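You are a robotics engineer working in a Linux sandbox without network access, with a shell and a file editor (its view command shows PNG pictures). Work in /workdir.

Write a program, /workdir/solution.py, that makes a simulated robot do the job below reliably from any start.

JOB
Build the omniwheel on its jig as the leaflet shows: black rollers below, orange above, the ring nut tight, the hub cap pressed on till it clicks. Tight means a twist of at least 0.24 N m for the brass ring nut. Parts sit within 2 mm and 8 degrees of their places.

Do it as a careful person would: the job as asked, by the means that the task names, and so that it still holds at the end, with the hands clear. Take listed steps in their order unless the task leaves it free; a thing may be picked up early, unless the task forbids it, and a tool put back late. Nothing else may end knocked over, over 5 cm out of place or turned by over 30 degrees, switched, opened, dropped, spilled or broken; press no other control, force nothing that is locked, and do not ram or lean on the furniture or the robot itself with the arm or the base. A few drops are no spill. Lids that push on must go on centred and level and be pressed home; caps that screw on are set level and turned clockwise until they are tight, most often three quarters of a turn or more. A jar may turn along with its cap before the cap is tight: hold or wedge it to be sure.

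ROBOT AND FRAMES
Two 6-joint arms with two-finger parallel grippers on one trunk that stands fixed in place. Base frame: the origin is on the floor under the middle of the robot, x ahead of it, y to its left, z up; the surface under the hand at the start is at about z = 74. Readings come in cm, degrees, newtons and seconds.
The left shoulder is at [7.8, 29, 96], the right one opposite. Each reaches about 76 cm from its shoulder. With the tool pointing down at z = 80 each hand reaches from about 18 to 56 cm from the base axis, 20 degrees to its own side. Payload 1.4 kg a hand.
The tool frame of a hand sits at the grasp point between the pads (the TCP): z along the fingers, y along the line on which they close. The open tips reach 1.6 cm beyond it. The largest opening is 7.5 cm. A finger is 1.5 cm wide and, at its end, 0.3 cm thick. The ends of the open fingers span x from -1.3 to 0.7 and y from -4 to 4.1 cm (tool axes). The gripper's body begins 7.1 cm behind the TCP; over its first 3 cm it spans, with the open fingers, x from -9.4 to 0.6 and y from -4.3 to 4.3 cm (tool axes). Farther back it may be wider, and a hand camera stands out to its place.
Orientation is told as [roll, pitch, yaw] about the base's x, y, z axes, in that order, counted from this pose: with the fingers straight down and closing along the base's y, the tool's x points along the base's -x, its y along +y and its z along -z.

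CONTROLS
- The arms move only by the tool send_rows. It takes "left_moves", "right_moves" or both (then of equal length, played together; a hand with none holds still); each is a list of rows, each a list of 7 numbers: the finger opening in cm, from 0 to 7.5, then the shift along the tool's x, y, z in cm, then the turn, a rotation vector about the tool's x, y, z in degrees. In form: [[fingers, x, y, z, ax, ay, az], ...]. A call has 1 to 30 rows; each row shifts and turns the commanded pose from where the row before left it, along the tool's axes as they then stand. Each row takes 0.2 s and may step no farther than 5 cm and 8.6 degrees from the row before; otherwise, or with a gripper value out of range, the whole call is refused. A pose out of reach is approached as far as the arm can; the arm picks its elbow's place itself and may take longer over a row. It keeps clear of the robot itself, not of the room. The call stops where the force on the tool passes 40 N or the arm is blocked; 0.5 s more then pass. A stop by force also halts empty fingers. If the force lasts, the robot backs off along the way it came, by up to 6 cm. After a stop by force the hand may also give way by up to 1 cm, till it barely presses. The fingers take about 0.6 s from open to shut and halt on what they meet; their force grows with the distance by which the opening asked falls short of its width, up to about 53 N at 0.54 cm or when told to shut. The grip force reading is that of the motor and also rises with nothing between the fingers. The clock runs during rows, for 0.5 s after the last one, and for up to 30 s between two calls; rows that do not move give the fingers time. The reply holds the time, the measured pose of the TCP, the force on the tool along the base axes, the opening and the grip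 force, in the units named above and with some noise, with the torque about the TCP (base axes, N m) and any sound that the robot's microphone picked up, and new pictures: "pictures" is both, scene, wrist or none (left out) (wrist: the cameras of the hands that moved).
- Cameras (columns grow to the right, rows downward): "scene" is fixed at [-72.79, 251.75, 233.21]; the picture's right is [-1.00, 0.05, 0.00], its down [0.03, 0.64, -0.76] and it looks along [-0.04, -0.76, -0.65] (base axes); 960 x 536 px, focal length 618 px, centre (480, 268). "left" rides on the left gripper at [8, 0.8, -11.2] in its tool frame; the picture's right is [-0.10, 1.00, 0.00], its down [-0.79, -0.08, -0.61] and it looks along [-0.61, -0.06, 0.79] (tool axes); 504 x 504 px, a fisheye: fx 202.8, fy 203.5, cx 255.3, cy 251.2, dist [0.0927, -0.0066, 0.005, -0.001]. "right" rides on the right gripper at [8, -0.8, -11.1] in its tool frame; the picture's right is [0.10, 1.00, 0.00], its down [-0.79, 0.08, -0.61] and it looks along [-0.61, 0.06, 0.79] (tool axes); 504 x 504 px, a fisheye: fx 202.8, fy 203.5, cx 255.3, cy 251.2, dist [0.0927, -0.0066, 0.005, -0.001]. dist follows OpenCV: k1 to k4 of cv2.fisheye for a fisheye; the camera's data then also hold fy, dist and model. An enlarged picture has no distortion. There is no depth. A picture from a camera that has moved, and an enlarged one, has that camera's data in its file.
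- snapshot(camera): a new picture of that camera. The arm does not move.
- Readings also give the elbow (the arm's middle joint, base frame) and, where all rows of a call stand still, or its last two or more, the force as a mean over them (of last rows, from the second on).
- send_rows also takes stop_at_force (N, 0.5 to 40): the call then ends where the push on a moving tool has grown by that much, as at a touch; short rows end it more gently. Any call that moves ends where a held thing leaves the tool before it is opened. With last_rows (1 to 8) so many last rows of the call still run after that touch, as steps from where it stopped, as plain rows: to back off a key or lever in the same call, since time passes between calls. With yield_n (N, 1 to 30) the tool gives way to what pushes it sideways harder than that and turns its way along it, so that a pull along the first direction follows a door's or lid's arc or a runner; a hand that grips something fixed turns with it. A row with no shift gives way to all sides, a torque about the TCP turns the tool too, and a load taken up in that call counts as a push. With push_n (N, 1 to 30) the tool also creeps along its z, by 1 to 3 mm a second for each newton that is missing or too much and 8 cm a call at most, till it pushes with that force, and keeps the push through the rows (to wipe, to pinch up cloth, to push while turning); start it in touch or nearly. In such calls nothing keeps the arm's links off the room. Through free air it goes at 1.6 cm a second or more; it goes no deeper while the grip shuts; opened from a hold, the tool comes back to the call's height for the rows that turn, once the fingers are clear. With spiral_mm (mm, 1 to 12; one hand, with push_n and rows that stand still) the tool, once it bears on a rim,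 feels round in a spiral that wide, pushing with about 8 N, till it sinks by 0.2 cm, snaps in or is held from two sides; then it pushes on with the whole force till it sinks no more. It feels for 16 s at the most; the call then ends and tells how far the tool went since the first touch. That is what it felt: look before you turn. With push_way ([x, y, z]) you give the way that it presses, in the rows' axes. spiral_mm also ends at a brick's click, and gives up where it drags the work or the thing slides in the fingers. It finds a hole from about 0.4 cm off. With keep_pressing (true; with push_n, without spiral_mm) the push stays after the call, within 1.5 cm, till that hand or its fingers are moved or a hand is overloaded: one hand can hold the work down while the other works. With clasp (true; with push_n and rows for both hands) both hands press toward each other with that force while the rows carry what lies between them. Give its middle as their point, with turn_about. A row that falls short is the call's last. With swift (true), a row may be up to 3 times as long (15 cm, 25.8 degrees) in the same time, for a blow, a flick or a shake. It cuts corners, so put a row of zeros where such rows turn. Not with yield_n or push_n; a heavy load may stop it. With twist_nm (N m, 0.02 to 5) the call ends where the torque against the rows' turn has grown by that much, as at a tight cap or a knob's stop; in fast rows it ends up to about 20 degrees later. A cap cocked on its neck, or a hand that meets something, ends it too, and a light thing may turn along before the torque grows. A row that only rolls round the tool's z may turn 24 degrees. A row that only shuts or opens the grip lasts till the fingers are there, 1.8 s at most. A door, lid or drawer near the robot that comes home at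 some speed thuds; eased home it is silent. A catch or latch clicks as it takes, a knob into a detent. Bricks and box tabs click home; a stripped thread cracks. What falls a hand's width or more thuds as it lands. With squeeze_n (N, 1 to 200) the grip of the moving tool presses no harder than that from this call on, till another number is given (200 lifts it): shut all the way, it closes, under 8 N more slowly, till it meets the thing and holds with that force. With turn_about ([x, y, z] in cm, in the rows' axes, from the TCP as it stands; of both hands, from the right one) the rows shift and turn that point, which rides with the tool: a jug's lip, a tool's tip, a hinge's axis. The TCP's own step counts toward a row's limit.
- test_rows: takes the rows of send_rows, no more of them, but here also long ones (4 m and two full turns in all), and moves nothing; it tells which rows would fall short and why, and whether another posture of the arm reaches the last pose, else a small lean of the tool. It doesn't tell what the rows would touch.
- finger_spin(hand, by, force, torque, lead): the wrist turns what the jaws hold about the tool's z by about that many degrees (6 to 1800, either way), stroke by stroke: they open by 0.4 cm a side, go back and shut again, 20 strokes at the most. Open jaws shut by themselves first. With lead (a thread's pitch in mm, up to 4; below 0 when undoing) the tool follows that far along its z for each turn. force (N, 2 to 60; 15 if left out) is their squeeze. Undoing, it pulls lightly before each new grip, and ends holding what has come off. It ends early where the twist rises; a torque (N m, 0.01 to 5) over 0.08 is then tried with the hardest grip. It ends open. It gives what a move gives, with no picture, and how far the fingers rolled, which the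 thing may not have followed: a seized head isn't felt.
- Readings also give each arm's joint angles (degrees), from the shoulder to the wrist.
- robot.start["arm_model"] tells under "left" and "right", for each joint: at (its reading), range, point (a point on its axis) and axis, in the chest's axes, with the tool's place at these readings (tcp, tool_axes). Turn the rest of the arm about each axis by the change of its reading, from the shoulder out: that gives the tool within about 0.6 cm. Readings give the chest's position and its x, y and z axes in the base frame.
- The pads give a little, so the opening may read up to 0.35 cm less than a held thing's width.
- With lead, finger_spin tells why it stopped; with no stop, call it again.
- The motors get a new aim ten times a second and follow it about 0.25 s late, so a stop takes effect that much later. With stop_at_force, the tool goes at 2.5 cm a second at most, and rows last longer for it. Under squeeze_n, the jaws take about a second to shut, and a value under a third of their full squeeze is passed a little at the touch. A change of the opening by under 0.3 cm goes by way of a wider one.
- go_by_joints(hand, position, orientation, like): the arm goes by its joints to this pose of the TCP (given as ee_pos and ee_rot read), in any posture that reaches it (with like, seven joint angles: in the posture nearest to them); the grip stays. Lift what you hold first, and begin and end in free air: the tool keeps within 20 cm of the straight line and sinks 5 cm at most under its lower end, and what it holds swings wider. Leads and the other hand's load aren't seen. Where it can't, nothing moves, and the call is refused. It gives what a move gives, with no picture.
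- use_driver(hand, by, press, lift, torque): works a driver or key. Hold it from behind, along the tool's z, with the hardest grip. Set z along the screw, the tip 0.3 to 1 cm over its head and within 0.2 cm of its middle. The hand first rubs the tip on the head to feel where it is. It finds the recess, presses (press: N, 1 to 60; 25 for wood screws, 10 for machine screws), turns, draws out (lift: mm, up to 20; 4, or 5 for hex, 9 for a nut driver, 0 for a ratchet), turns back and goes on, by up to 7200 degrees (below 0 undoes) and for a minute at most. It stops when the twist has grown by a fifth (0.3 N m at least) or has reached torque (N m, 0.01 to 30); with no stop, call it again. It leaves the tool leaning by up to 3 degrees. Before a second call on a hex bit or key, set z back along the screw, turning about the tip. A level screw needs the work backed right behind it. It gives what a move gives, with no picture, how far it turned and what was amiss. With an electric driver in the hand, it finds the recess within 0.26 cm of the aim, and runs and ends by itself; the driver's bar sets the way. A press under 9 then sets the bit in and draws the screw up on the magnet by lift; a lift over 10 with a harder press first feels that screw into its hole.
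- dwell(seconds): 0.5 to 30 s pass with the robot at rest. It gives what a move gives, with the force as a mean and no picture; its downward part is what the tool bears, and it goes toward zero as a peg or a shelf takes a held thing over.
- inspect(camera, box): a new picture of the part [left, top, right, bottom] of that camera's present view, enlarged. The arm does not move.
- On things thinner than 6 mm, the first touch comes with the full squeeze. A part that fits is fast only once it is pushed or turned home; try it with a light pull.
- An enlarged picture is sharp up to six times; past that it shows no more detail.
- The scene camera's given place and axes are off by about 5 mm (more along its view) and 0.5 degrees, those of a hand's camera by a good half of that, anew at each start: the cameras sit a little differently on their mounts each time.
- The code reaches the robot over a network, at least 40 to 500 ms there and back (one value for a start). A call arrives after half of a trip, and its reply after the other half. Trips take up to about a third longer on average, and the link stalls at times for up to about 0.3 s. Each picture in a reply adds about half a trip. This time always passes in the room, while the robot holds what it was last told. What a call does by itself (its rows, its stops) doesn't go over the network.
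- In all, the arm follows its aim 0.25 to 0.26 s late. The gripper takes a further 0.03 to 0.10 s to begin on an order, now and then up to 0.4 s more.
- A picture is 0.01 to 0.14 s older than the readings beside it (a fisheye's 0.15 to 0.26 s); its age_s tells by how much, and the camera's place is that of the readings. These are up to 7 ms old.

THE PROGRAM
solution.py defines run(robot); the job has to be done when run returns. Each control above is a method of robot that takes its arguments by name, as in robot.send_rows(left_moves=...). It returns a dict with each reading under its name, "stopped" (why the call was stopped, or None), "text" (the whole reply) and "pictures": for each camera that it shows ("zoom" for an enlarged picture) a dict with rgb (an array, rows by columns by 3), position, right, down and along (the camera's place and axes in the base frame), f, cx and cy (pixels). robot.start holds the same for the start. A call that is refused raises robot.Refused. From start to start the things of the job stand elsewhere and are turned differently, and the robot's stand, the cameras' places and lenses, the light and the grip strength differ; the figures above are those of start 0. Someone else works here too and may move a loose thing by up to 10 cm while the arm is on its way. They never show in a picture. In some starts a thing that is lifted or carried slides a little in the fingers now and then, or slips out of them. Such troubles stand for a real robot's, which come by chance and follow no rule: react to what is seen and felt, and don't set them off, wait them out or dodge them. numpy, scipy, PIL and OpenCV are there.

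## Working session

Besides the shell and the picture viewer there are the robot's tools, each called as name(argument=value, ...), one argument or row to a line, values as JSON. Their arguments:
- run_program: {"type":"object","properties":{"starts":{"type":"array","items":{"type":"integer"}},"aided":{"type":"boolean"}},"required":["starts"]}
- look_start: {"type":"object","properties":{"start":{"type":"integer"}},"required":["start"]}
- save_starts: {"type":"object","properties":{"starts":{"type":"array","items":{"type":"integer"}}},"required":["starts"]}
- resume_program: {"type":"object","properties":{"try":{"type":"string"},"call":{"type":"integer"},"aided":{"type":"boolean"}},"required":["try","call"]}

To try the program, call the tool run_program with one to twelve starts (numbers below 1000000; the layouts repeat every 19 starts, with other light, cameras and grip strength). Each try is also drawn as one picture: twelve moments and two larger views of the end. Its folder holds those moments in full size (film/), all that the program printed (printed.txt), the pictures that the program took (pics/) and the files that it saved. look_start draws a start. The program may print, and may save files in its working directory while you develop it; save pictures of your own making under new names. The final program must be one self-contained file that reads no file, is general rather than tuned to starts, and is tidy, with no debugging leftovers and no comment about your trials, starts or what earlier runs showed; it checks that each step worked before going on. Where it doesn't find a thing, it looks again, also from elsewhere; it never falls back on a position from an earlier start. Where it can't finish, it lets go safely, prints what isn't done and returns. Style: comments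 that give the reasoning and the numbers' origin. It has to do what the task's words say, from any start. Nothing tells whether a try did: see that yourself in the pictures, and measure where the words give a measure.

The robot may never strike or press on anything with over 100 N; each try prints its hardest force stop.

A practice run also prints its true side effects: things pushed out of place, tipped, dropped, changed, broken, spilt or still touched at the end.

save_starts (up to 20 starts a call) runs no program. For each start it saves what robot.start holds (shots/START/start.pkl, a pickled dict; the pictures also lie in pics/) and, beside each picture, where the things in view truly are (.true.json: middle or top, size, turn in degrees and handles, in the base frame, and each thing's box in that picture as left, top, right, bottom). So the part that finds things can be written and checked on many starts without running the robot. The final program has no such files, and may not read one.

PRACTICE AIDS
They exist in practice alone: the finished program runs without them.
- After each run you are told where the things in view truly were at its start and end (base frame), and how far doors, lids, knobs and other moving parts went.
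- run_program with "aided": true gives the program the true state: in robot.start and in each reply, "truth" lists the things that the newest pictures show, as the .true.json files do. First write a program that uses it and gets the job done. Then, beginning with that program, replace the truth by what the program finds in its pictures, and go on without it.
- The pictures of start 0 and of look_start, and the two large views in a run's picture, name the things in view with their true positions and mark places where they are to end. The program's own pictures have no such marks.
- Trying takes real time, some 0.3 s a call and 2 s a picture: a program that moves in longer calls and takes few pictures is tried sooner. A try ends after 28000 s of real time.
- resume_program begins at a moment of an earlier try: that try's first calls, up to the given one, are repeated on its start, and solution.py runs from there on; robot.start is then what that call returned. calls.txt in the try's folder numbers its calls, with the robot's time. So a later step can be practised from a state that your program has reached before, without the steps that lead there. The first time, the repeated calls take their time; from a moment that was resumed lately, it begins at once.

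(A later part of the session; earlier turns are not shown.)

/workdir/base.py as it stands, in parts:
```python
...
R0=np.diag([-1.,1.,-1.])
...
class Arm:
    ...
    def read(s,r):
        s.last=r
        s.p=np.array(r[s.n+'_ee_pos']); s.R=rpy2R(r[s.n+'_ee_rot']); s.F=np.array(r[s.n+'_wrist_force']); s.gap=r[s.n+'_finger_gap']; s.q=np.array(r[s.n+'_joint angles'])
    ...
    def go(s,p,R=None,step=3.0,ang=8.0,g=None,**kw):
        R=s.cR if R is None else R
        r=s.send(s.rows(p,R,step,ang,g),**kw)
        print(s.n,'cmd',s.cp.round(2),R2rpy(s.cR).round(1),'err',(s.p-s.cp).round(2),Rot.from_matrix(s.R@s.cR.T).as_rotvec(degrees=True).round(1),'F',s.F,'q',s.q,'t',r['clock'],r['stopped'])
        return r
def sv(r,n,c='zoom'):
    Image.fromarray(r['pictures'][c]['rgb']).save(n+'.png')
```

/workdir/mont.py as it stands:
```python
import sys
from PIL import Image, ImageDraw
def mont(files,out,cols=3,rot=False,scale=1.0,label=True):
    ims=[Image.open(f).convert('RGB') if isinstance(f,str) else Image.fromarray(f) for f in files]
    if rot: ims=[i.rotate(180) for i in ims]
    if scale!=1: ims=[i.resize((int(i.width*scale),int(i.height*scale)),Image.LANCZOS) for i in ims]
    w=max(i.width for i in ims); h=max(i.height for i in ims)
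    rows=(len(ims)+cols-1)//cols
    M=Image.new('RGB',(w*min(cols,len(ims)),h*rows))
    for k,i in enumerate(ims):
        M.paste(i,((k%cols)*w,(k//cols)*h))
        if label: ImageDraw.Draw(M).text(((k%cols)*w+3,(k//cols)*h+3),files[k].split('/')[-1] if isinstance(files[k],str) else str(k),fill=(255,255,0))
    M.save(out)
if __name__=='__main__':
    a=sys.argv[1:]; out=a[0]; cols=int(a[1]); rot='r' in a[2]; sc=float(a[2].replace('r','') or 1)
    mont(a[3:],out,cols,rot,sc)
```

```bash
cd /workdir; cat >> base.py <<'EOF'
def rx(a): return Rot.from_euler('x',a,degrees=True).as_matrix()
def ry(a): return Rot.from_euler('y',a,degrees=True).as_matrix()
def rz(a): return Rot.from_euler('z',a,degrees=True).as_matrix()
T0=np.array([[0,0,1.],[0,1,0],[-1,0,0]]); WR=np.array([4.4,0,16.63])
LIM=np.array([[-148,173],[-88,118],[2,175],[-88,88],[2,178],[-118,118.]])
def fk(n,q):
    s=1 if n=='left' else -1
    Z=rz(-s*q[0]); a=q[1]+q[2]-90
    W=np.array([6,30*s,96.])+Z@(np.array([2,0,0])+ry(q[1])@[0,0,26.4]+ry(a)@[24.5,0,6]+ry(a+q[3])@[7.4,0,0])
    R=Z@ry(a+q[3])@rz(s*(q[4]-90))@rx(-s*q[5])@T0
    return W+R@WR,R
def ik(n,p,R):
    s=1 if n=='left' else -1
    W=np.array(p)-R@WR-[6,30*s,96.]
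    phi=np.degrees(np.arctan2(W[1],W[0])); M=rz(-phi)@R@T0.T
    a,b,c=Rot.from_matrix(M).as_euler('YZX',degrees=True)
    r=np.hypot(W[0],W[1])-2-7.4*np.cos(np.radians(a)); z=W[2]+7.4*np.sin(np.radians(a))
    d=np.hypot(r,z); L1=26.4; L2=np.hypot(24.5,6)
    if d>L1+L2 or d<2: return None
    q1=np.degrees(np.arctan2(r,z)-np.arccos((d*d+L1*L1-L2*L2)/(2*d*L1)))
    q2=180-np.degrees(np.arccos((L1*L1+L2*L2-d*d)/(2*L1*L2)))+np.degrees(np.arctan2(6,24.5))
    return np.array([-s*phi,q1,q2,a-(q1+q2-90),90+s*b,-s*c])
def ok(q,m=2): return q is not None and (q>LIM[:,0]+m).all() and (q<LIM[:,1]-m).all()
def proj(c,P):
    P=np.atleast_2d(P)-c['position']; x,y,z=P@c['right'],P@c['down'],P@c['along']
    if 'dist' in c:
        r=np.hypot(x,y); t=np.arctan2(r,z); k=c['dist']; td=t*(1+k[0]*t**2+k[1]*t**4+k[2]*t**6+k[3]*t**8)
        return np.c_[c['cx']+c['f']*td*x/r,c['cy']+c['fy']*td*y/r]
    return np.c_[c['cx']+c['f']*x/z,c['cy']+c['f']*y/z]
EOF
cat base.py > solution.py; cat >> solution.py <<'EOF'
def run(robot):
    A={n:Arm(robot,n) for n in ['left','right']}
    out={}
    def look(n,name,P,pitch,yaw,dist,rad):
        a=A[n]; R=rz(yaw)@ry(-pitch)@R0
        off=np.array([8,0,-11.1])+dist*np.array([-np.sin(.26),0,np.cos(.26)])
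        p=np.array(P)-R@off; q=ik(n,p,R); print(name,p,q,ok(q))
        if not ok(q) or p[2]<83: return
        if np.linalg.norm(p-a.cp)>8: a.go([a.cp[0],a.cp[1],95]); a.go([p[0],p[1],95],R)
        a.go(p,R); r=robot.snapshot(camera=n); c=r['pictures'][n]; out[name+'_f']=c
        u=proj(c,np.array(P))[0]; h=max(42,203*rad/dist)
        r=robot.inspect(camera=n,box=[int(u[0]-h),int(u[1]-h),int(u[0]+h),int(u[1]+h)]); sv(r,name); out[name]=r['pictures']['zoom']; print(u,h,{k:v for k,v in out[name].items() if k in('f','cx','cy')})
    look('left','jig1',[48,10,76],-15,0,23,7)
    look('left','jig2',[48,10,76],20,0,22,6)
    look('left','hub1',[60.4,8.2,78],35,0,24,6)
    look('left','hub2',[60.4,8.2,78],15,-10,24,5)
    look('left','white1',[60.3,24.7,75],25,0,26,7)
    look('left','white2',[60.3,24.7,75],5,70,24,7)
    look('left','grey1',[74.6,32,75],35,0,32,7)
    look('left','rack',[47,30,75],10,0,24,9)
    look('left','black',[35.8,6.2,75],-15,30,21,3)
    A['left'].go([30,30,100],R0)
    look('right','blue1',[60,-1.3,75],30,25,28,7)
    look('right','nut',[50.1,-19.3,74.5],15,10,22,3)
    look('right','orange',[33.8,-14.8,75],-15,-40,21,3)
    look('right','cap',[32.3,-4.6,74.6],25,30,24,3)
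    pickle.dump(out,open('out.pkl','wb'))
EOF
```

```text
(no output)
```

run_program(
  starts=[0],
)

```text
start 0: the program ran to its end; ended at 53 s after 51 calls; force stops 0; side effects: none; picture: runs/004_start0/film.png
truly, at the start (base frame, cm): wheel hub middle [60.4, 8.2, 78.2], turned -154.0 degrees; grey lower disc middle [74.6, 32.0, 74.6], turned -1.0 degrees; white middle disc middle [60.3, 24.7, 75.1], turned 103.0 degrees; blue top disc middle [60.0, -1.3, 75.3], turned -87.0 degrees; black barrel roller middle [35.8, 6.2, 75.0], turned 169.0 degrees; black barrel roller middle [59.1, 36.0, 75.0], turned -117.0 degrees; black barrel roller middle [52.9, 11.5, 75.8], turned -1.0 degrees; black barrel roller middle [58.8, 15.4, 75.0], turned 119.0 degrees; black barrel roller middle [57.5, 41.9, 75.0], turned -35.0 degrees; orange barrel roller middle [70.1, -1.9, 75.0], turned -172.0 degrees; orange barrel roller middle [51.3, -28.9, 75.0], turned 74.0 degrees; orange barrel roller middle [57.0, -17.2, 75.0], turned -19.0 degrees; orange barrel roller middle [33.8, -14.8, 75.0], turned -138.0 degrees; orange barrel roller middle [59.0, -27.6, 75.0], turned 57.0 degrees; orange barrel roller middle [38.8, 10.9, 75.0], turned -120.0 degrees; brass ring nut middle [50.1, -19.3, 74.4], turned -64.0 degrees
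truly, at the end (base frame, cm): wheel hub middle [60.4, 8.2, 78.2], turned -154.0 degrees; grey lower disc middle [74.6, 32.0, 74.6], turned -1.0 degrees; white middle disc middle [60.3, 24.7, 75.1], turned 103.0 degrees; blue top disc middle [60.0, -1.3, 75.3], turned -87.0 degrees; black barrel roller middle [35.8, 6.2, 75.0], turned 169.0 degrees; black barrel roller middle [52.9, 11.5, 75.8], turned -1.0 degrees; black barrel roller middle [58.8, 15.4, 75.0], turned 119.0 degrees; black barrel roller middle [46.3, -0.6, 75.0], turned -13.0 degrees; black barrel roller middle [57.5, 41.9, 75.0], turned -35.0 degrees; orange barrel roller middle [70.1, -1.9, 75.0], turned -172.0 degrees; orange barrel roller middle [51.3, -28.9, 75.0], turned 74.0 degrees; orange barrel roller middle [57.0, -17.2, 75.0], turned -19.0 degrees; orange barrel roller middle [33.8, -14.8, 75.0], turned -138.0 degrees; orange barrel roller middle [59.0, -27.6, 75.0], turned 57.0 degrees; orange barrel roller middle [38.8, 10.9, 75.0], turned -120.0 degrees; brass ring nut middle [50.1, -19.3, 74.4], turned -64.0 degrees
[0.02 0.06 0.06] [ 0.1 -0.3  0.1] F [0.5 0.  0.9] q [30.2 14.3  0.  95.1 69.8 89.7 30. ] t 32.3 None
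right cmd [53.4  -4.38 95.  ] [  0. -30.  25.] err [0.01 0.09 0.11] [ 0.1 -0.1 -0.3] F [-7.7 -4.2 -2.8] q [28.8 45.1  0.  50.7 54.1 92.   3.6] t 34.8 None
right cmd [53.4  -4.38 89.22] [  0. -30.  25.] err [ 0.04  0.14 -0.23] [-0.1  0.5 -0.4] F [6.8 4.  0.6] q [28.8 45.7  0.  63.5 41.4 92.   3.7] t 35.8 None
[254.9227162  171.91093321] 50.75 {'f': 868.2, 'cx': 255.8, 'cy': 629.0}
nut [ 49.74015001 -19.36345126  84.92109698] [13.67207126 39.6186608  80.40532963 45.0054213  90.94979498  3.54727357] True
right cmd [53.4  -4.38 95.  ] [  0. -30.  25.] err [0.07 0.02 0.11] [ 0.3 -0.4 -0.1] F [5. 3. 2.] q [28.7 44.7  0.  51.6 53.3 91.8  3.4] t 37.5 None
right cmd [ 49.74 -19.36  95.  ] [ -0. -15.  10.] err [ 0.26  0.16 -0.16] [-0.   0.1  0.3] F [-1.2 -0.4  0. ] q [13.8 38.   0.  60.3 66.8 91.   3.4] t 39.4 None
right cmd [ 49.74 -19.36  84.92] [ -0. -15.  10.] err [0.22 0.16 0.68] [ 0.1 -0.7  0.1] F [ 0.4 -0.3  2.3] q [13.8 39.1  0.  79.8 45.5 91.   3.6] t 40.8 None
[257.38515118 163.85747271] 42 {'f': 1027.4, 'cx': 242.1, 'cy': 740.1}
orange [ 37.54772102 -17.94471132  83.20763697] [ 9.76437924 36.35389612 95.39678725 58.06862538 78.60445838 48.78228684] True
right cmd [ 49.74 -19.36  95.  ] [ -0. -15.  10.] err [0.14 0.   0.01] [ 0.1 -0.5  0.1] F [6.  1.1 1.5] q [13.7 36.8  0.  61.9 65.8 91.   3.5] t 43.0 None
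right cmd [ 37.55 -17.94  95.  ] [ -0.  15. -40.] err [ 0.03 -0.04 -0.19] [-0.1  0.2  0.4] F [2.8 0.4 0.5] q [ 9.8 29.4  0.  79.  81.8 78.8 48.5] t 45.3 None
right cmd [ 37.55 -17.94  83.21] [ -0.  15. -40.] err [ 0.14 -0.08  0.15] [-0.  -0.4  0.2] F [-0.1 -0.9  1.7] q [ 9.7 36.2  0.  95.1 58.2 78.8 48.5] t 46.8 None
[258.12574866 167.59754055] 42 {'f': 1040.8, 'cx': 235.9, 'cy': 722.2}
cap [29.31024578 -6.3261354  86.33372549] [ 46.97433477   6.96709283 125.67109428  23.32526371  97.08724548
  15.46369222] True
right cmd [ 37.55 -17.94  95.  ] [ -0.  15. -40.] err [-0.12 -0.03 -0.39] [-0.2  0.5  0.3] F [-1.6 -0.4 -3. ] q [ 9.9 29.3  0.  79.6 81.5 78.8 48.5] t 48.9 None
right cmd [29.31 -6.33 95.  ] [ -0. -25.  30.] err [-0.01  0.05  0.03] [-0.2  0.3 -0.7] F [1.6 1.4 0.6] q [ 47.1   1.2   0.  110.9  44.4  97.3  16.3] t 51.5 None
right cmd [29.31 -6.33 86.33] [ -0. -25.  30.] err [0.1  0.09 0.16] [ 0.4 -0.2 -0.3] F [0.2 0.6 0.3] q [ 46.9   6.8   0.  125.6  23.2  97.   15.7] t 52.8 None
[256.34671138 167.46945741] 42 {'f': 1042.0, 'cx': 247.9, 'cy': 722.5}
```

```bash
cd /workdir; cd runs/004_start0; ls *.png; python3 ../../mont.py ../../my/m.png 3 r1 jig1.png jig2.png hub1.png white1.png grey1.png rack.png black.png blue1.png nut.png orange.png cap.png; head -50 printed.txt
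```

```text
black.png
blue1.png
cap.png
film.png
grey1.png
hub1.png
jig2.png
nut.png
orange.png
rack.png
white1.png
jig1 [52.89590111 10.         86.20763373] None False
jig2 [46.72773076 10.         86.34959474] [27.04590713 35.78977012 83.832168   42.41706024 98.94684063 25.62917999] True
left cmd [30.12 14.36 95.  ] [-0.2  0.2  0. ] err [-0.02 -0.02  0.2 ] [-0.1 -0.1  0. ] F [-0.4  0.3  0. ] q [28.6 11.8  0.  98.  70.2 89.7 28.6] t 0.8 None
left cmd [46.73 10.   95.  ] [  0. -20.   0.] err [-0.25 -0.07  0.15] [-0.3  0.3 -0. ] F [ 1.6 -0.3  1.4] q [27.1 33.   0.  68.1 61.2 98.6 25.8] t 2.7 None
left cmd [46.73 10.   86.35] [  0. -20.   0.] err [-0.02 -0.18  0.3 ] [-0.6 -0.1 -0. ] F [ 0.4 -1.2  1.3] q [27.1 35.4  0.  83.8 42.5 98.6 25.8] t 4.0 None
[255.57867623 167.36178002] 55.36363636363637 {'f': 771.6, 'cx': 253.2, 'cy': 615.1}
hub1 [54.96263689  8.2        88.9559833 ] [ 26.86873188  41.45960246  72.36155197  34.18928041 105.02418223
  22.53931076] True
left cmd [46.73 10.   95.  ] [  0. -20.   0.] err [-0.02  0.   -0.51] [-0.2  0.6  0. ] F [-2.9  0.9 -1.9] q [26.9 33.7  0.  68.5 60.3 98.5 25.6] t 5.9 None
left cmd [54.96  8.2  95.  ] [  0. -35.   0.] err [-0.04  0.02  0.09] [-0.4  0.4 -0.2] F [ 1.1 -0.3 -0.4] q [ 26.7  40.5   0.   59.9  47.8 104.4  22.5] t 7.1 None
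left cmd [54.96  8.2  88.96] [  0. -35.   0.] err [ 0.06 -0.13  0.47] [-0.7 -0.2 -0.2] F [ 1.6 -0.4  0.9] q [ 26.8  41.1   0.   72.1  34.4 104.4  22.6] t 8.4 None
[255.74392703 165.37947468] 50.75 {'f': 840.7, 'cx': 253.3, 'cy': 650.2}
hub2 [59.05841313  8.43655796 90.15494437] None False
white1 [55.56491287 24.7        88.26812515] [ 6.49902728 39.7333199  74.04667728 41.36119161 92.74176792  5.89462544] True
left cmd [54.96  8.2  95.  ] [  0. -35.   0.] err [-0.01 -0.03 -0.77] [-0.2  0.7 -0.2] F [-2.2  1.1 -1. ] q [ 26.7  41.    0.   60.9  46.7 104.4  22.5] t 10.3 None
left cmd [55.56 24.7  95.  ] [  0. -25.   0.] err [-0.06  0.13  0.06] [ 0.2 -0.5 -0. ] F [-7.   0.4 -2.8] q [ 6.5 38.1  0.  61.3 55.2 92.9  5.7] t 12.2 None
left cmd [55.56 24.7  88.27] [  0. -25.   0.] err [0.03 0.01 0.28] [ 0.3 -0.6  0. ] F [4.4 0.  1.8] q [ 6.6 39.1  0.  74.6 40.8 93.   5.8] t 13.4 None
[253.09345816 166.82555072] 54.65384615384615 {'f': 784.8, 'cx': 265.0, 'cy': 621.0}
white2 [60.56304669 25.42271484 87.20684142] None False
grey1 [63.04354426 32.         91.10930314] [-2.24094758 48.20975659 56.17414712 40.63668933 88.7148652  -1.83598474] True
left cmd [55.56 24.7  95.  ] [  0. -25.   0.] err [-0.07 -0.1  -0.42] [ 0.2  0.4 -0.1] F [-6.7  1.  -1.8] q [ 6.6 39.1  0.  60.6 55.8 92.8  5.8] t 15.3 None
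left cmd [63.04 32.   95.  ] [  0. -35.   0.] err [-0.01  0.    0.1 ] [-0.   0.1  0.4] F [5.6 0.  1.6] q [-2.2 49.5  0.  44.8 50.9 89.  -1.4] t 16.8 None
left cmd [63.04 32.   91.11] [  0. -35.   0.] err [-0.07  0.02 -0.61] [0.2 0.8 0.1] F [-3.  -0.4 -0.9] q [-2.2 49.   0.  55.7 41.1 89.  -1.8] t 17.9 None
[255.06416793 174.31752578] 44.40625 {'f': 1000.3, 'cx': 256.4, 'cy': 668.2}
rack [46.70227409 30.         87.22742193] [-0.         33.2385338  85.27781347 51.48365273 90.         -0.        ] True
left cmd [63.04 32.   95.  ] [  0. -35.   0.] err [0.1  0.04 0.2 ] [ 0.2 -0.4  0.2] F [-6.4 -0.5 -1.9] q [-2.2 49.1  0.  45.4 50.2 89.  -1.8] t 19.6 None
left cmd [46.7 30.  95. ] [  0. -10.   0.] err [ 0.16  0.03 -0.11] [-0.2 -0.1 -0. ] F [ 6.  -0.1  1.6] q [-0.1 31.4  0.  70.5 67.9 89.7 -0.1] t 21.4 None
left cmd [46.7  30.   87.23] [  0. -10.   0.] err [0.1  0.11 0.24] [-0.2 -0.3  0.1] F [1.  0.3 2.4] q [-0.3 33.   0.  85.1 51.5 89.7 -0.1] t 22.7 None
[253.28803007 166.94377031] 76.125 {'f': 535.0, 'cx': 260.0, 'cy': 525.4}
black [40.0368581   8.64615117 83.20763697] [22.39328513 49.32548965 72.37954309 67.58137972 78.16809264 51.42892501] True
left cmd [46.7 30.  95. ] [  0. -10.   0.] err [-0.08  0.05 -0.45] [-0.2  0.3  0.1] F [-6.6 -0.6 -4. ] q [-0.2 31.2  0.  71.6 67.4 89.7 -0.1] t 24.6 None
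left cmd [40.04  8.65 95.  ] [-0. 15. 30.] err [ 0.88  3.69 -0.18] [ 0.9 -4.6 -4.9] F [ 0.2 -0.2  0.3] q [18.9 41.6  0.  57.6 87.4 81.8 43.4] t 26.7 None
left cmd [40.04  8.65 83.21] [-0. 15. 30.] err [1.76 3.6  0.1 ] [ 0.9 -4.6 -4.8] F [ 1.5 -0.6  0.5] q [18.7 47.6  0.  73.8 65.4 81.9 43.3] t 28.1 None
[220.32305427 134.2741785 ] 42 {'f': 865.6, 'cx': 438.2, 'cy': 834.7}
left cmd [ 30.  30. 100.] [0. 0. 0.] err [ 2.47  4.07 -0.72] [ 0.9 -4.1 -5. ] F [ 0.3 -0.7 -1.1] q [ -6.7   4.6   0.   96.4  74.8  90.2 -11.7] t 31.4 None
blue1 [53.39743127 -4.37882836 89.22170188] [28.70329182 44.76278461 64.70683119 40.58221636 91.85067872  3.20826108] True
right cmd [ 30.87 -12.92  95.  ] [ 0.6 -0.3  0.1] err [0.02 0.06 0.06] [ 0.1 -0.3  0.1] F [0.5 0.  0.9] q [30.2 14.3  0.  95.1 69.8 89.7 30. ] t 32.3 None
right cmd [53.4  -4.38 95.  ] [  0. -30.  25.] err [0.01 0.09 0.11] [ 0.1 -0.1 -0.3] F [-7.7 -4.2 -2.8] q [28.8 45.1  0.  50.7 54.1 92.   3.6] t 34.8 None
right cmd [53.4  -4.38 89.22] [  0. -30.  25.] err [ 0.04  0.14 -0.23] [-0.1  0.5 -0.4] F [6.8 4.  0.6] q [28.8 45.7  0.  63.5 41.4 92.   3.7] t 35.8 None
[254.9227162  171.91093321] 50.75 {'f': 868.2, 'cx': 255.8, 'cy': 629.0}
nut [ 49.74015001 -19.36345126  84.92109698] [13.67207126 39.6186608  80.40532963 45.0054213  90.94979498  3.54727357] True
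right cmd [53.4  -4.38 95.  ] [  0. -30.  25.] err [0.07 0.02 0.11] [ 0.3 -0.4 -0.1] F [5. 3. 2.] q [28.7 44.7  0.  51.6 53.3 91.8  3.4] t 37.5 None
right cmd [ 49.74 -19.36  95.  ] [ -0. -15.  10.] err [ 0.26  0.16 -0.16] [-0.   0.1  0.3] F [-1.2 -0.4  0. ] q [13.8 38.   0.  60.3 66.8 91.   3.4] t 39.4 None
right cmd [ 49.74 -19.36  84.92] [ -0. -15.  10.] err [0.22 0.16 0.68] [ 0.1 -0.7  0.1] F [ 0.4 -0.3  2.3] q [13.8 39.1  0.  79.8 45.5 91.   3.6] t 40.8 None
[257.38515118 163.85747271] 42 {'f': 1027.4, 'cx': 242.1, 'cy': 740.1}
orange [ 37.54772102 -17.94471132  83.20763697] [ 9.76437924 36.35389612 95.39678725 58.06862538 78.60445838 48.78228684] True
right cmd [ 49.74 -19.36  95.  ] [ -0. -15.  10.] err [0.14 0.   0.01] [ 0.1 -0.5  0.1] F [6.  1.1 1.5] q [13.7 36.8  0.  61.9 65.8 91.   3.5] t 43.0 None
right cmd [ 37.55 -17.94  95.  ] [ -0.  15. -40.] err [ 0.03 -0.04 -0.19] [-0.1  0.2  0.4] F [2.8 0.4 0.5] q [ 9.8 29.4  0.  79.  81.8 78.8 48.5] t 45.3 None
right cmd [ 37.55 -17.94  83.21] [ -0.  15. -40.] err [ 0.14 -0.08  0.15] [-0.  -0.4  0.2] F [-0.1 -0.9  1.7] q [ 9.7 36.2  0.  95.1 58.2 78.8 48.5] t 46.8 None
[258.12574866 167.59754055] 42 {'f': 1040.8, 'cx': 235.9, 'cy': 722.2}Traceback (most recent call last):
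  File "/workdir/runs/004_start0/../../mont.py", line 16, in <module>
    mont(a[3:],out,cols,rot,sc)
    ~~~~^^^^^^^^^^^^^^^^^^^^^^^
  File "/workdir/runs/004_start0/../../mont.py", line 4, in mont
    ims=[Image.open(f).convert('RGB') if isinstance(f,str) else Image.fromarray(f) for f in files]
         ~~~~~~~~~~^^^
    fp = builtins.open(filename, "rb")
FileNotFoundError: [Errno 2] No such file or directory: 'jig1.png'
```

View /workdir/my/m.png

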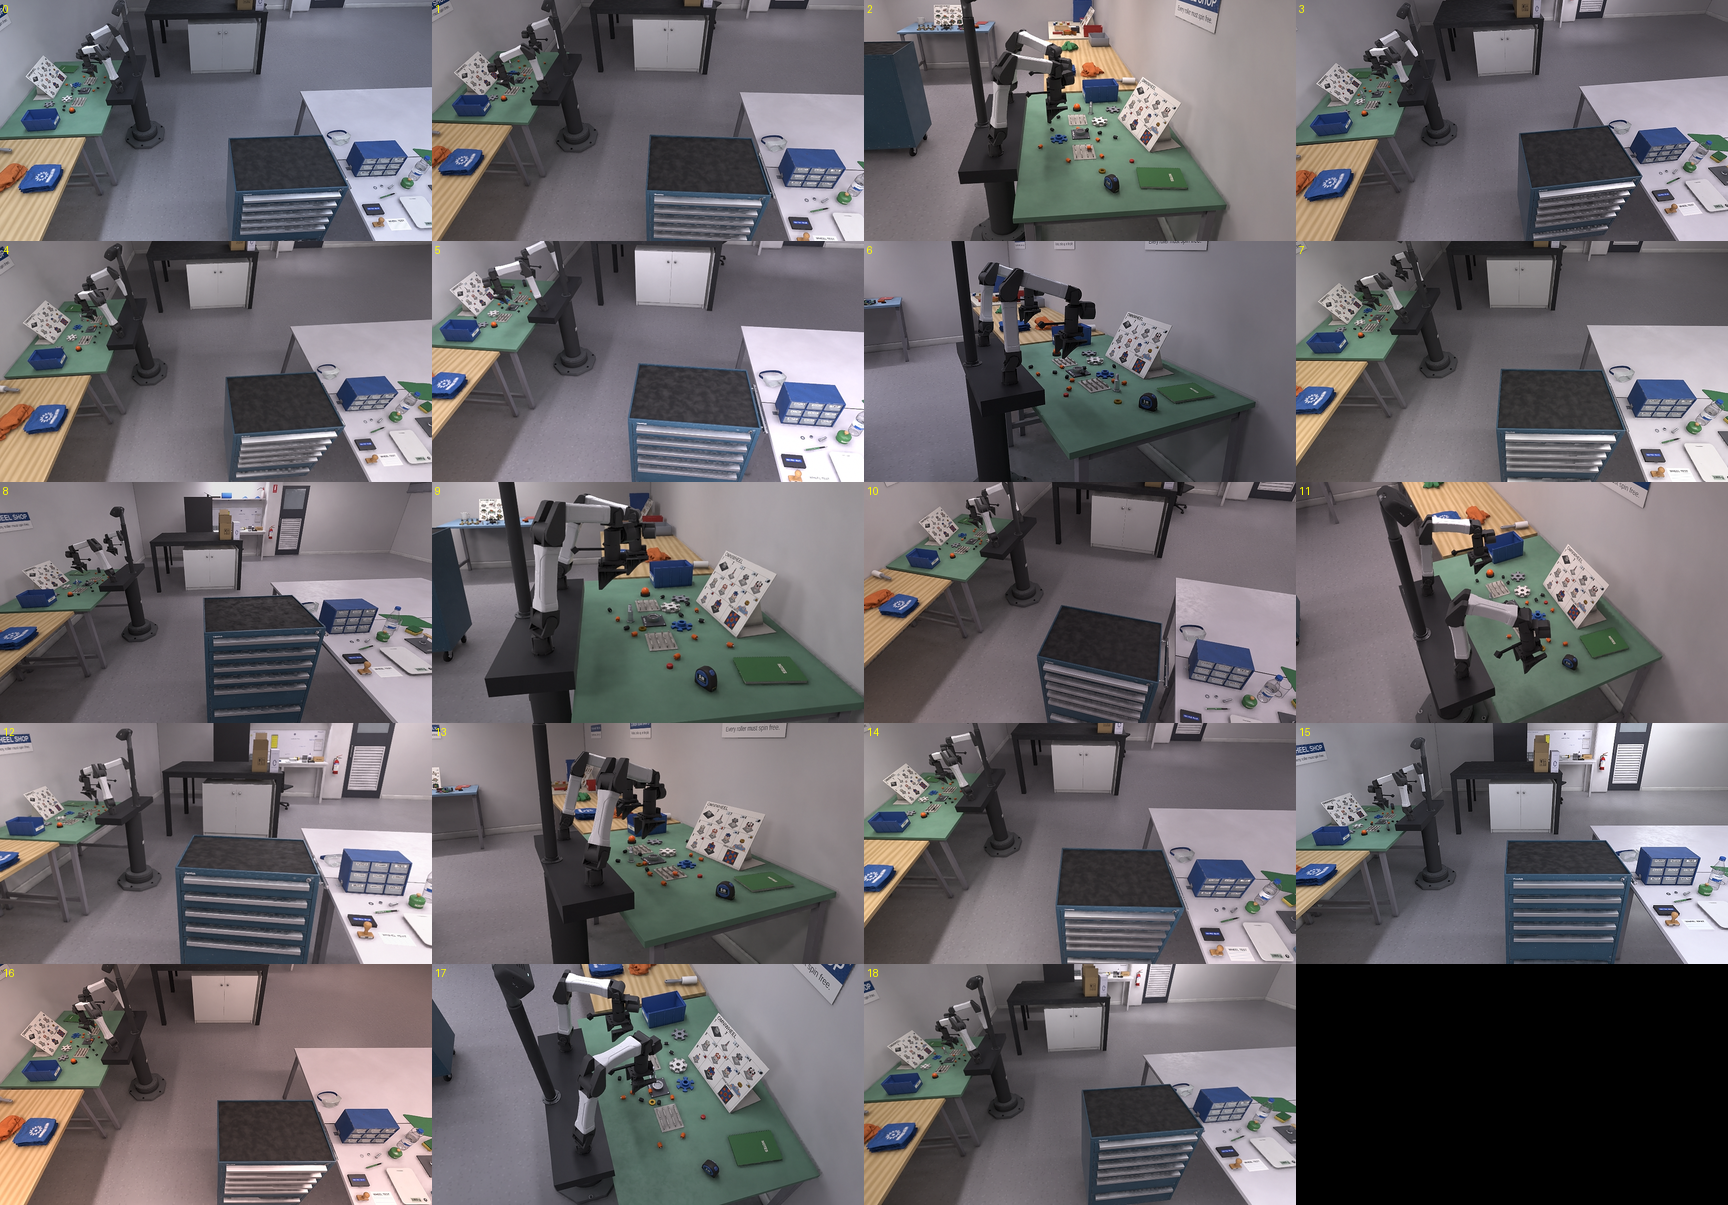

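```bash
cd /workdir; cd runs/004_start0; python3 ../../mont.py ../../my/m.png 3 r1.2 jig2.png hub1.png white1.png grey1.png rack.png blue1.png nut.png orange.png cap.png; ls -la --time-style=full-iso . pics | head -30
```

```text
.:
total 18320
drwxr-xr-x 4 agent agent     4096 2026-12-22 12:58:33.443328589 +0000 .
drwxr-xr-x 5 agent agent     4096 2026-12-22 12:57:21.627331814 +0000 ..
-rw-r--r-- 1 agent agent   224276 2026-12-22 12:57:49.951330542 +0000 black.png
-rw-r--r-- 1 agent agent   252004 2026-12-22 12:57:57.483330204 +0000 blue1.png
-rw-r--r-- 1 agent agent      971 1970-01-01 00:00:00.000000000 +0000 calls.txt
-rw-r--r-- 1 agent agent   219102 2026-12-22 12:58:13.639329478 +0000 cap.png
drwxr-xr-x 2 agent agent     4096 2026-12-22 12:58:33.435328589 +0000 film
-rw-r--r-- 1 agent agent  1033346 1970-01-01 00:00:00.000000000 +0000 film.png
-rw-r--r-- 1 agent agent   242535 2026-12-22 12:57:40.511330966 +0000 grey1.png
-rw-r--r-- 1 agent agent   248621 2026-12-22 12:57:31.139331387 +0000 hub1.png
-rw-r--r-- 1 agent agent   261554 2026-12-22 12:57:26.771331583 +0000 jig2.png
-rw-r--r-- 1 agent agent   230238 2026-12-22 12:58:02.959329958 +0000 nut.png
-rw-r--r-- 1 agent agent   221450 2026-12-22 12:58:08.543329707 +0000 orange.png
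-rw-r--r-- 1 agent agent 15249504 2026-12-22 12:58:13.659329478 +0000 out.pkl
drwxr-xr-x 2 agent agent     4096 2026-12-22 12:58:13.442696299 +0000 pics
-rw-r--r-- 1 agent agent     7008 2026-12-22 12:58:13.639329478 +0000 printed.txt
-rw-r--r-- 1 agent agent   250179 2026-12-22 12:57:45.031330763 +0000 rack.png
-rw-r--r-- 1 agent agent     4853 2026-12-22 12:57:21.634444077 +0000 solution.py
-rw-r--r-- 1 agent agent   258077 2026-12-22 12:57:35.819331177 +0000 white1.png

pics:
total 6760
drwxr-xr-x 2 agent agent   4096 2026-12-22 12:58:13.442696299 +0000 .
drwxr-xr-x 4 agent agent   4096 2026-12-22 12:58:33.443328589 +0000 ..
-rw-r--r-- 1 agent agent    271 1970-01-01 00:00:00.000000000 +0000 000_left.json
-rw-r--r-- 1 agent agent 278476 1970-01-01 00:00:00.000000000 +0000 000_left.png
-rw-r--r-- 1 agent agent    272 1970-01-01 00:00:00.000000000 +0000 000_right.json
-rw-r--r-- 1 agent agent 279535 1970-01-01 00:00:00.000000000 +0000 000_right.png
```

View /workdir/my/m.png

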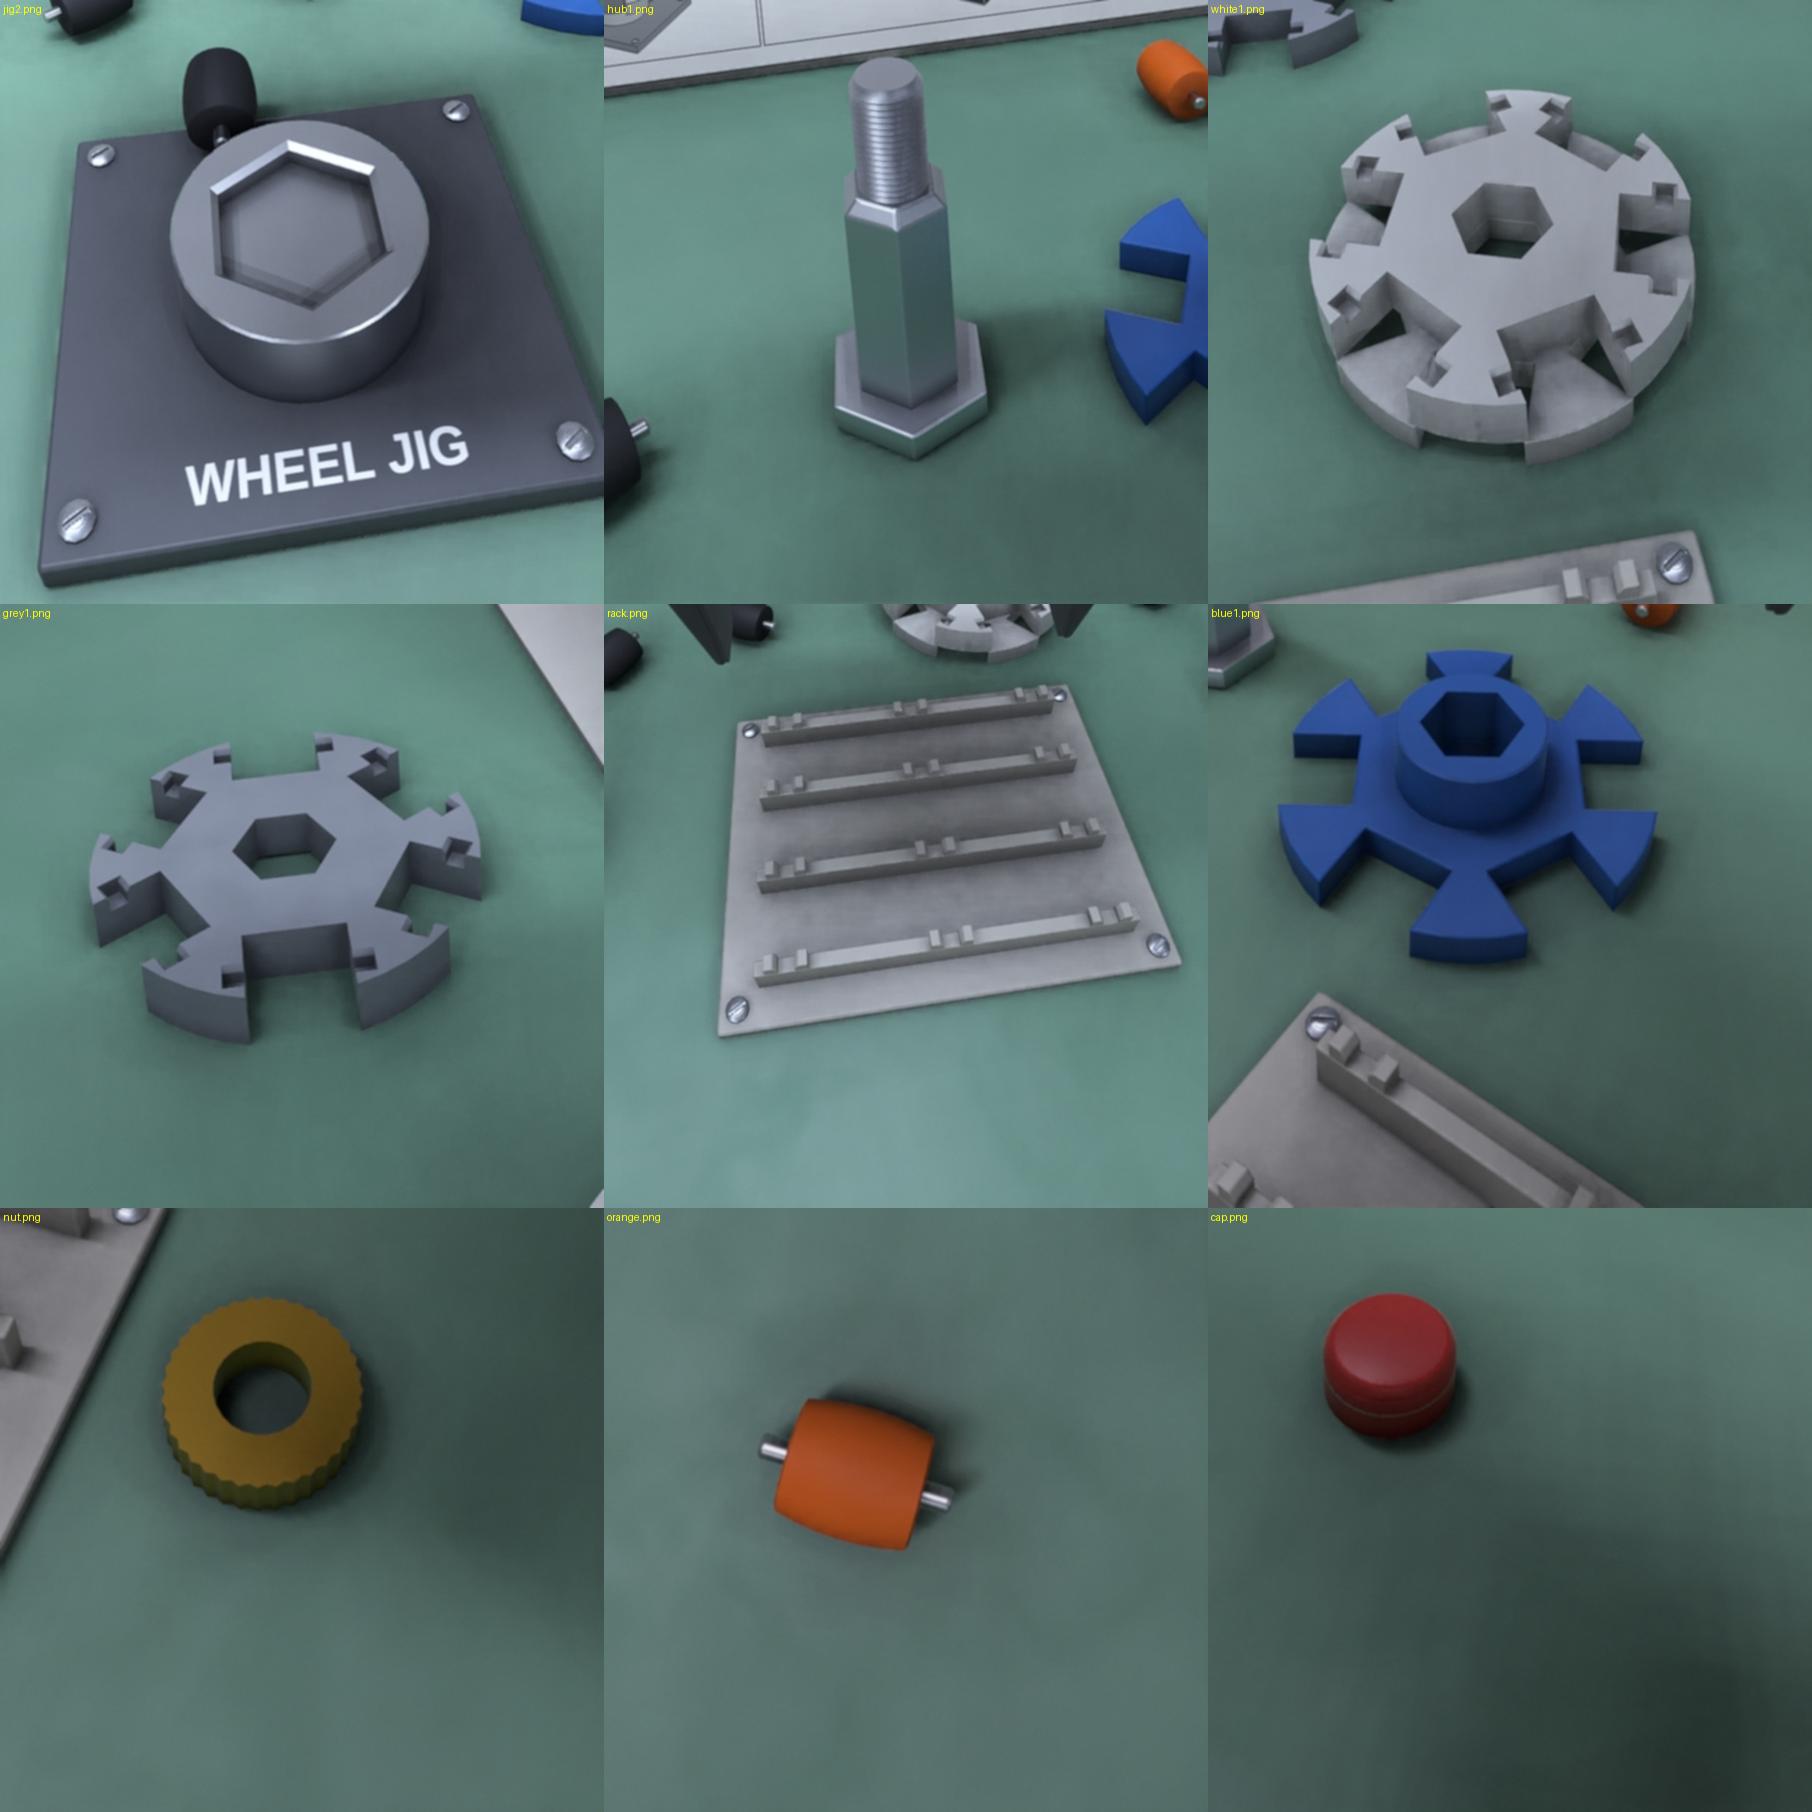

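```bash
cd /workdir; cat base.py > solution.py; cat >> solution.py <<'EOF'
def run(robot):
    a=Arm(robot,'right'); out={}
    sc=robot.start['pictures']['scene']
    def shot(name,off=-6,w=80):
        u=proj(sc,a.p+a.R@[0,0,off])[0]
        r=robot.inspect(camera='scene',box=[int(u[0]-w),int(u[1]-w*.56),int(u[0]+w),int(u[1]+w*.56)]); sv(r,name); out[name]=dict(r['pictures']['zoom'],p=a.p,R=a.R,gap=a.gap)
    p=np.array([42,-32,103.]); d=p-sc['position']; d/=np.linalg.norm(d)
    z=np.cross(d,[0,0,1]); z/=np.linalg.norm(z)
    R=np.c_[np.cross(d,z),d,z]; print(ik('right',p,R))
    a.go(p,R); shot('side',-8,110); shot('side2',-3,80)
    for g in [7.5,5,2.5,0]:
        a.go(p,R,g=g); a.read(robot.dwell(seconds=1))
        r=robot.inspect(camera='right',box=[130,150,380,400]); sv(r,'own%g'%g); out['own%g'%g]=dict(r['pictures']['zoom'],p=a.p,R=a.R,gap=a.gap)
        r=robot.inspect(camera='right',box=[185,170,325,310]); sv(r,'ownz%g'%g); out['ownz%g'%g]=dict(r['pictures']['zoom'],p=a.p,R=a.R,gap=a.gap)
        print(a.gap,a.last['right_gripper_force'])
    R=np.c_[d,np.cross(z,d),z]; print(ik('right',p,R))
    a.go(p,R,g=7.5); shot('front',-8,130)
    a.go(p,R,g=2); shot('front2',-3,80)
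    pickle.dump(out,open('out.pkl','wb'))
EOF
```

```text
(no output)
```

run_program(
  starts=[9],
)

```text
start 9: the program ran to its end; ended at 20 s after 23 calls; force stops 0; side effects: none; picture: runs/005_start9/film.png
truly, at the start (base frame, cm): wheel hub middle [37.7, 11.8, 78.2], turned -112.0 degrees; grey lower disc middle [66.5, 34.3, 74.6], turned 90.0 degrees; white middle disc middle [58.7, 22.6, 75.1], turned 3.0 degrees; blue top disc middle [59.5, 2.8, 75.3], turned -113.0 degrees; black barrel roller middle [68.4, 26.2, 75.0], turned 49.0 degrees; black barrel roller middle [61.8, 13.3, 75.0], turned -73.0 degrees; black barrel roller middle [57.5, 38.0, 75.0], turned -137.0 degrees; black barrel roller middle [69.5, 5.9, 75.0], turned 142.0 degrees; black barrel roller middle [35.2, 3.5, 75.0], turned -157.0 degrees; black barrel roller middle [28.7, 24.5, 75.0], turned 104.0 degrees; orange barrel roller middle [31.9, 13.2, 75.0], turned 81.0 degrees; orange barrel roller middle [51.5, -22.7, 75.0], turned -145.0 degrees; orange barrel roller middle [74.1, -17.4, 75.0], turned 132.0 degrees; orange barrel roller middle [70.6, 17.5, 75.0], turned 79.0 degrees; orange barrel roller middle [62.1, -9.0, 75.0], turned 120.0 degrees; orange barrel roller middle [37.9, -2.7, 75.0], turned -154.0 degrees
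truly, at the end (base frame, cm): wheel hub middle [37.7, 11.8, 78.2], turned -112.0 degrees; grey lower disc middle [66.5, 34.3, 74.6], turned 90.0 degrees; white middle disc middle [58.7, 22.6, 75.1], turned 3.0 degrees; blue top disc middle [59.5, 2.8, 75.3], turned -113.0 degrees; black barrel roller middle [68.4, 26.2, 75.0], turned 49.0 degrees; black barrel roller middle [61.8, 13.3, 75.0], turned -73.0 degrees; black barrel roller middle [57.5, 38.0, 75.0], turned -137.0 degrees; black barrel roller middle [69.5, 5.9, 75.0], turned 142.0 degrees; black barrel roller middle [35.2, 3.5, 75.0], turned -157.0 degrees; black barrel roller middle [28.7, 24.5, 75.0], turned 104.0 degrees; orange barrel roller middle [31.9, 13.2, 75.0], turned 81.0 degrees; orange barrel roller middle [51.5, -22.7, 75.0], turned -145.0 degrees; orange barrel roller middle [74.1, -17.4, 75.0], turned 132.0 degrees; orange barrel roller middle [70.6, 17.5, 75.0], turned 79.0 degrees; orange barrel roller middle [62.1, -9.0, 75.0], turned 120.0 degrees; orange barrel roller middle [37.9, -2.7, 75.0], turned -154.0 degrees
[  6.82085046 -24.82052257 159.21911843 -44.39859585 106.59019779
 -21.02833379]
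right cmd [ 42. -32. 103.] [-90.  -69.   80.2] err [-0.09  0.07  0.22] [ 0.1 -0.2 -0. ] F [-0.5  1.   3.3] q [  7.1 -25.4   0.  159.1 -43.8 106.8 -20.9] t 3.1 None
right cmd [ 42. -32. 103.] [-90.  -69.   80.2] err [-0.09  0.07  0.21] [ 0.2 -0.1 -0. ] F [-0.7  0.4  0.6] q [  7.1 -25.4   0.  159.1 -43.8 106.9 -20.9] t 4.6 None
7.51 0.0
right cmd [ 42. -32. 103.] [-90.  -69.   80.2] err [-0.16  0.04  0.08] [ 0.2 -0.1 -0.1] F [1.1 2.1 0.2] q [  7.  -25.4   0.  159.4 -44.1 106.8 -20.9] t 7.7 None
5.01 0.0
right cmd [ 42. -32. 103.] [-90.  -69.   80.2] err [-0.16 -0.01  0.06] [ 0.2 -0.1 -0.1] F [-0.3  0.4  0.6] q [  6.9 -25.4   0.  159.5 -44.1 106.8 -20.9] t 10.7 None
2.49 0.0
right cmd [ 42. -32. 103.] [-90.  -69.   80.2] err [-0.17  0.01  0.03] [ 0.2 -0.1 -0.1] F [1.1 0.1 0.5] q [  6.9 -25.4   0.  159.5 -44.1 106.8 -20.8] t 13.8 None
0.0 41.3
[ -9.67799806 -21.67251841 164.67031599 -52.99779758  90.09134927
  68.97166621]
right cmd [ 42. -32. 103.] [ 90.  -21.  -99.8] err [0.04 0.02 0.06] [-0.3  0.2 -0.1] F [0.3 0.8 1.6] q [ -9.4 -22.    0.  164.4 -52.1  90.5  68.6] t 18.7 None
right cmd [ 42. -32. 103.] [ 90.  -21.  -99.8] err [ 0.    0.04 -0.02] [-0.   0.2 -0. ] F [ 0.6  0.4 -0.1] q [ -9.6 -21.9   0.  164.6 -52.4  90.2  68.9] t 20.3 None
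```

```bash
cd /workdir; cd runs/005_start9; python3 ../../mont.py ../../my/m.png 2 1 side.png side2.png front.png front2.png;  python3 ../../mont.py ../../my/m2.png 3 1 own7.5.png own2.5.png own0.png ownz7.5.png ownz2.5.png ownz0.png
```

```text
(no output)
```

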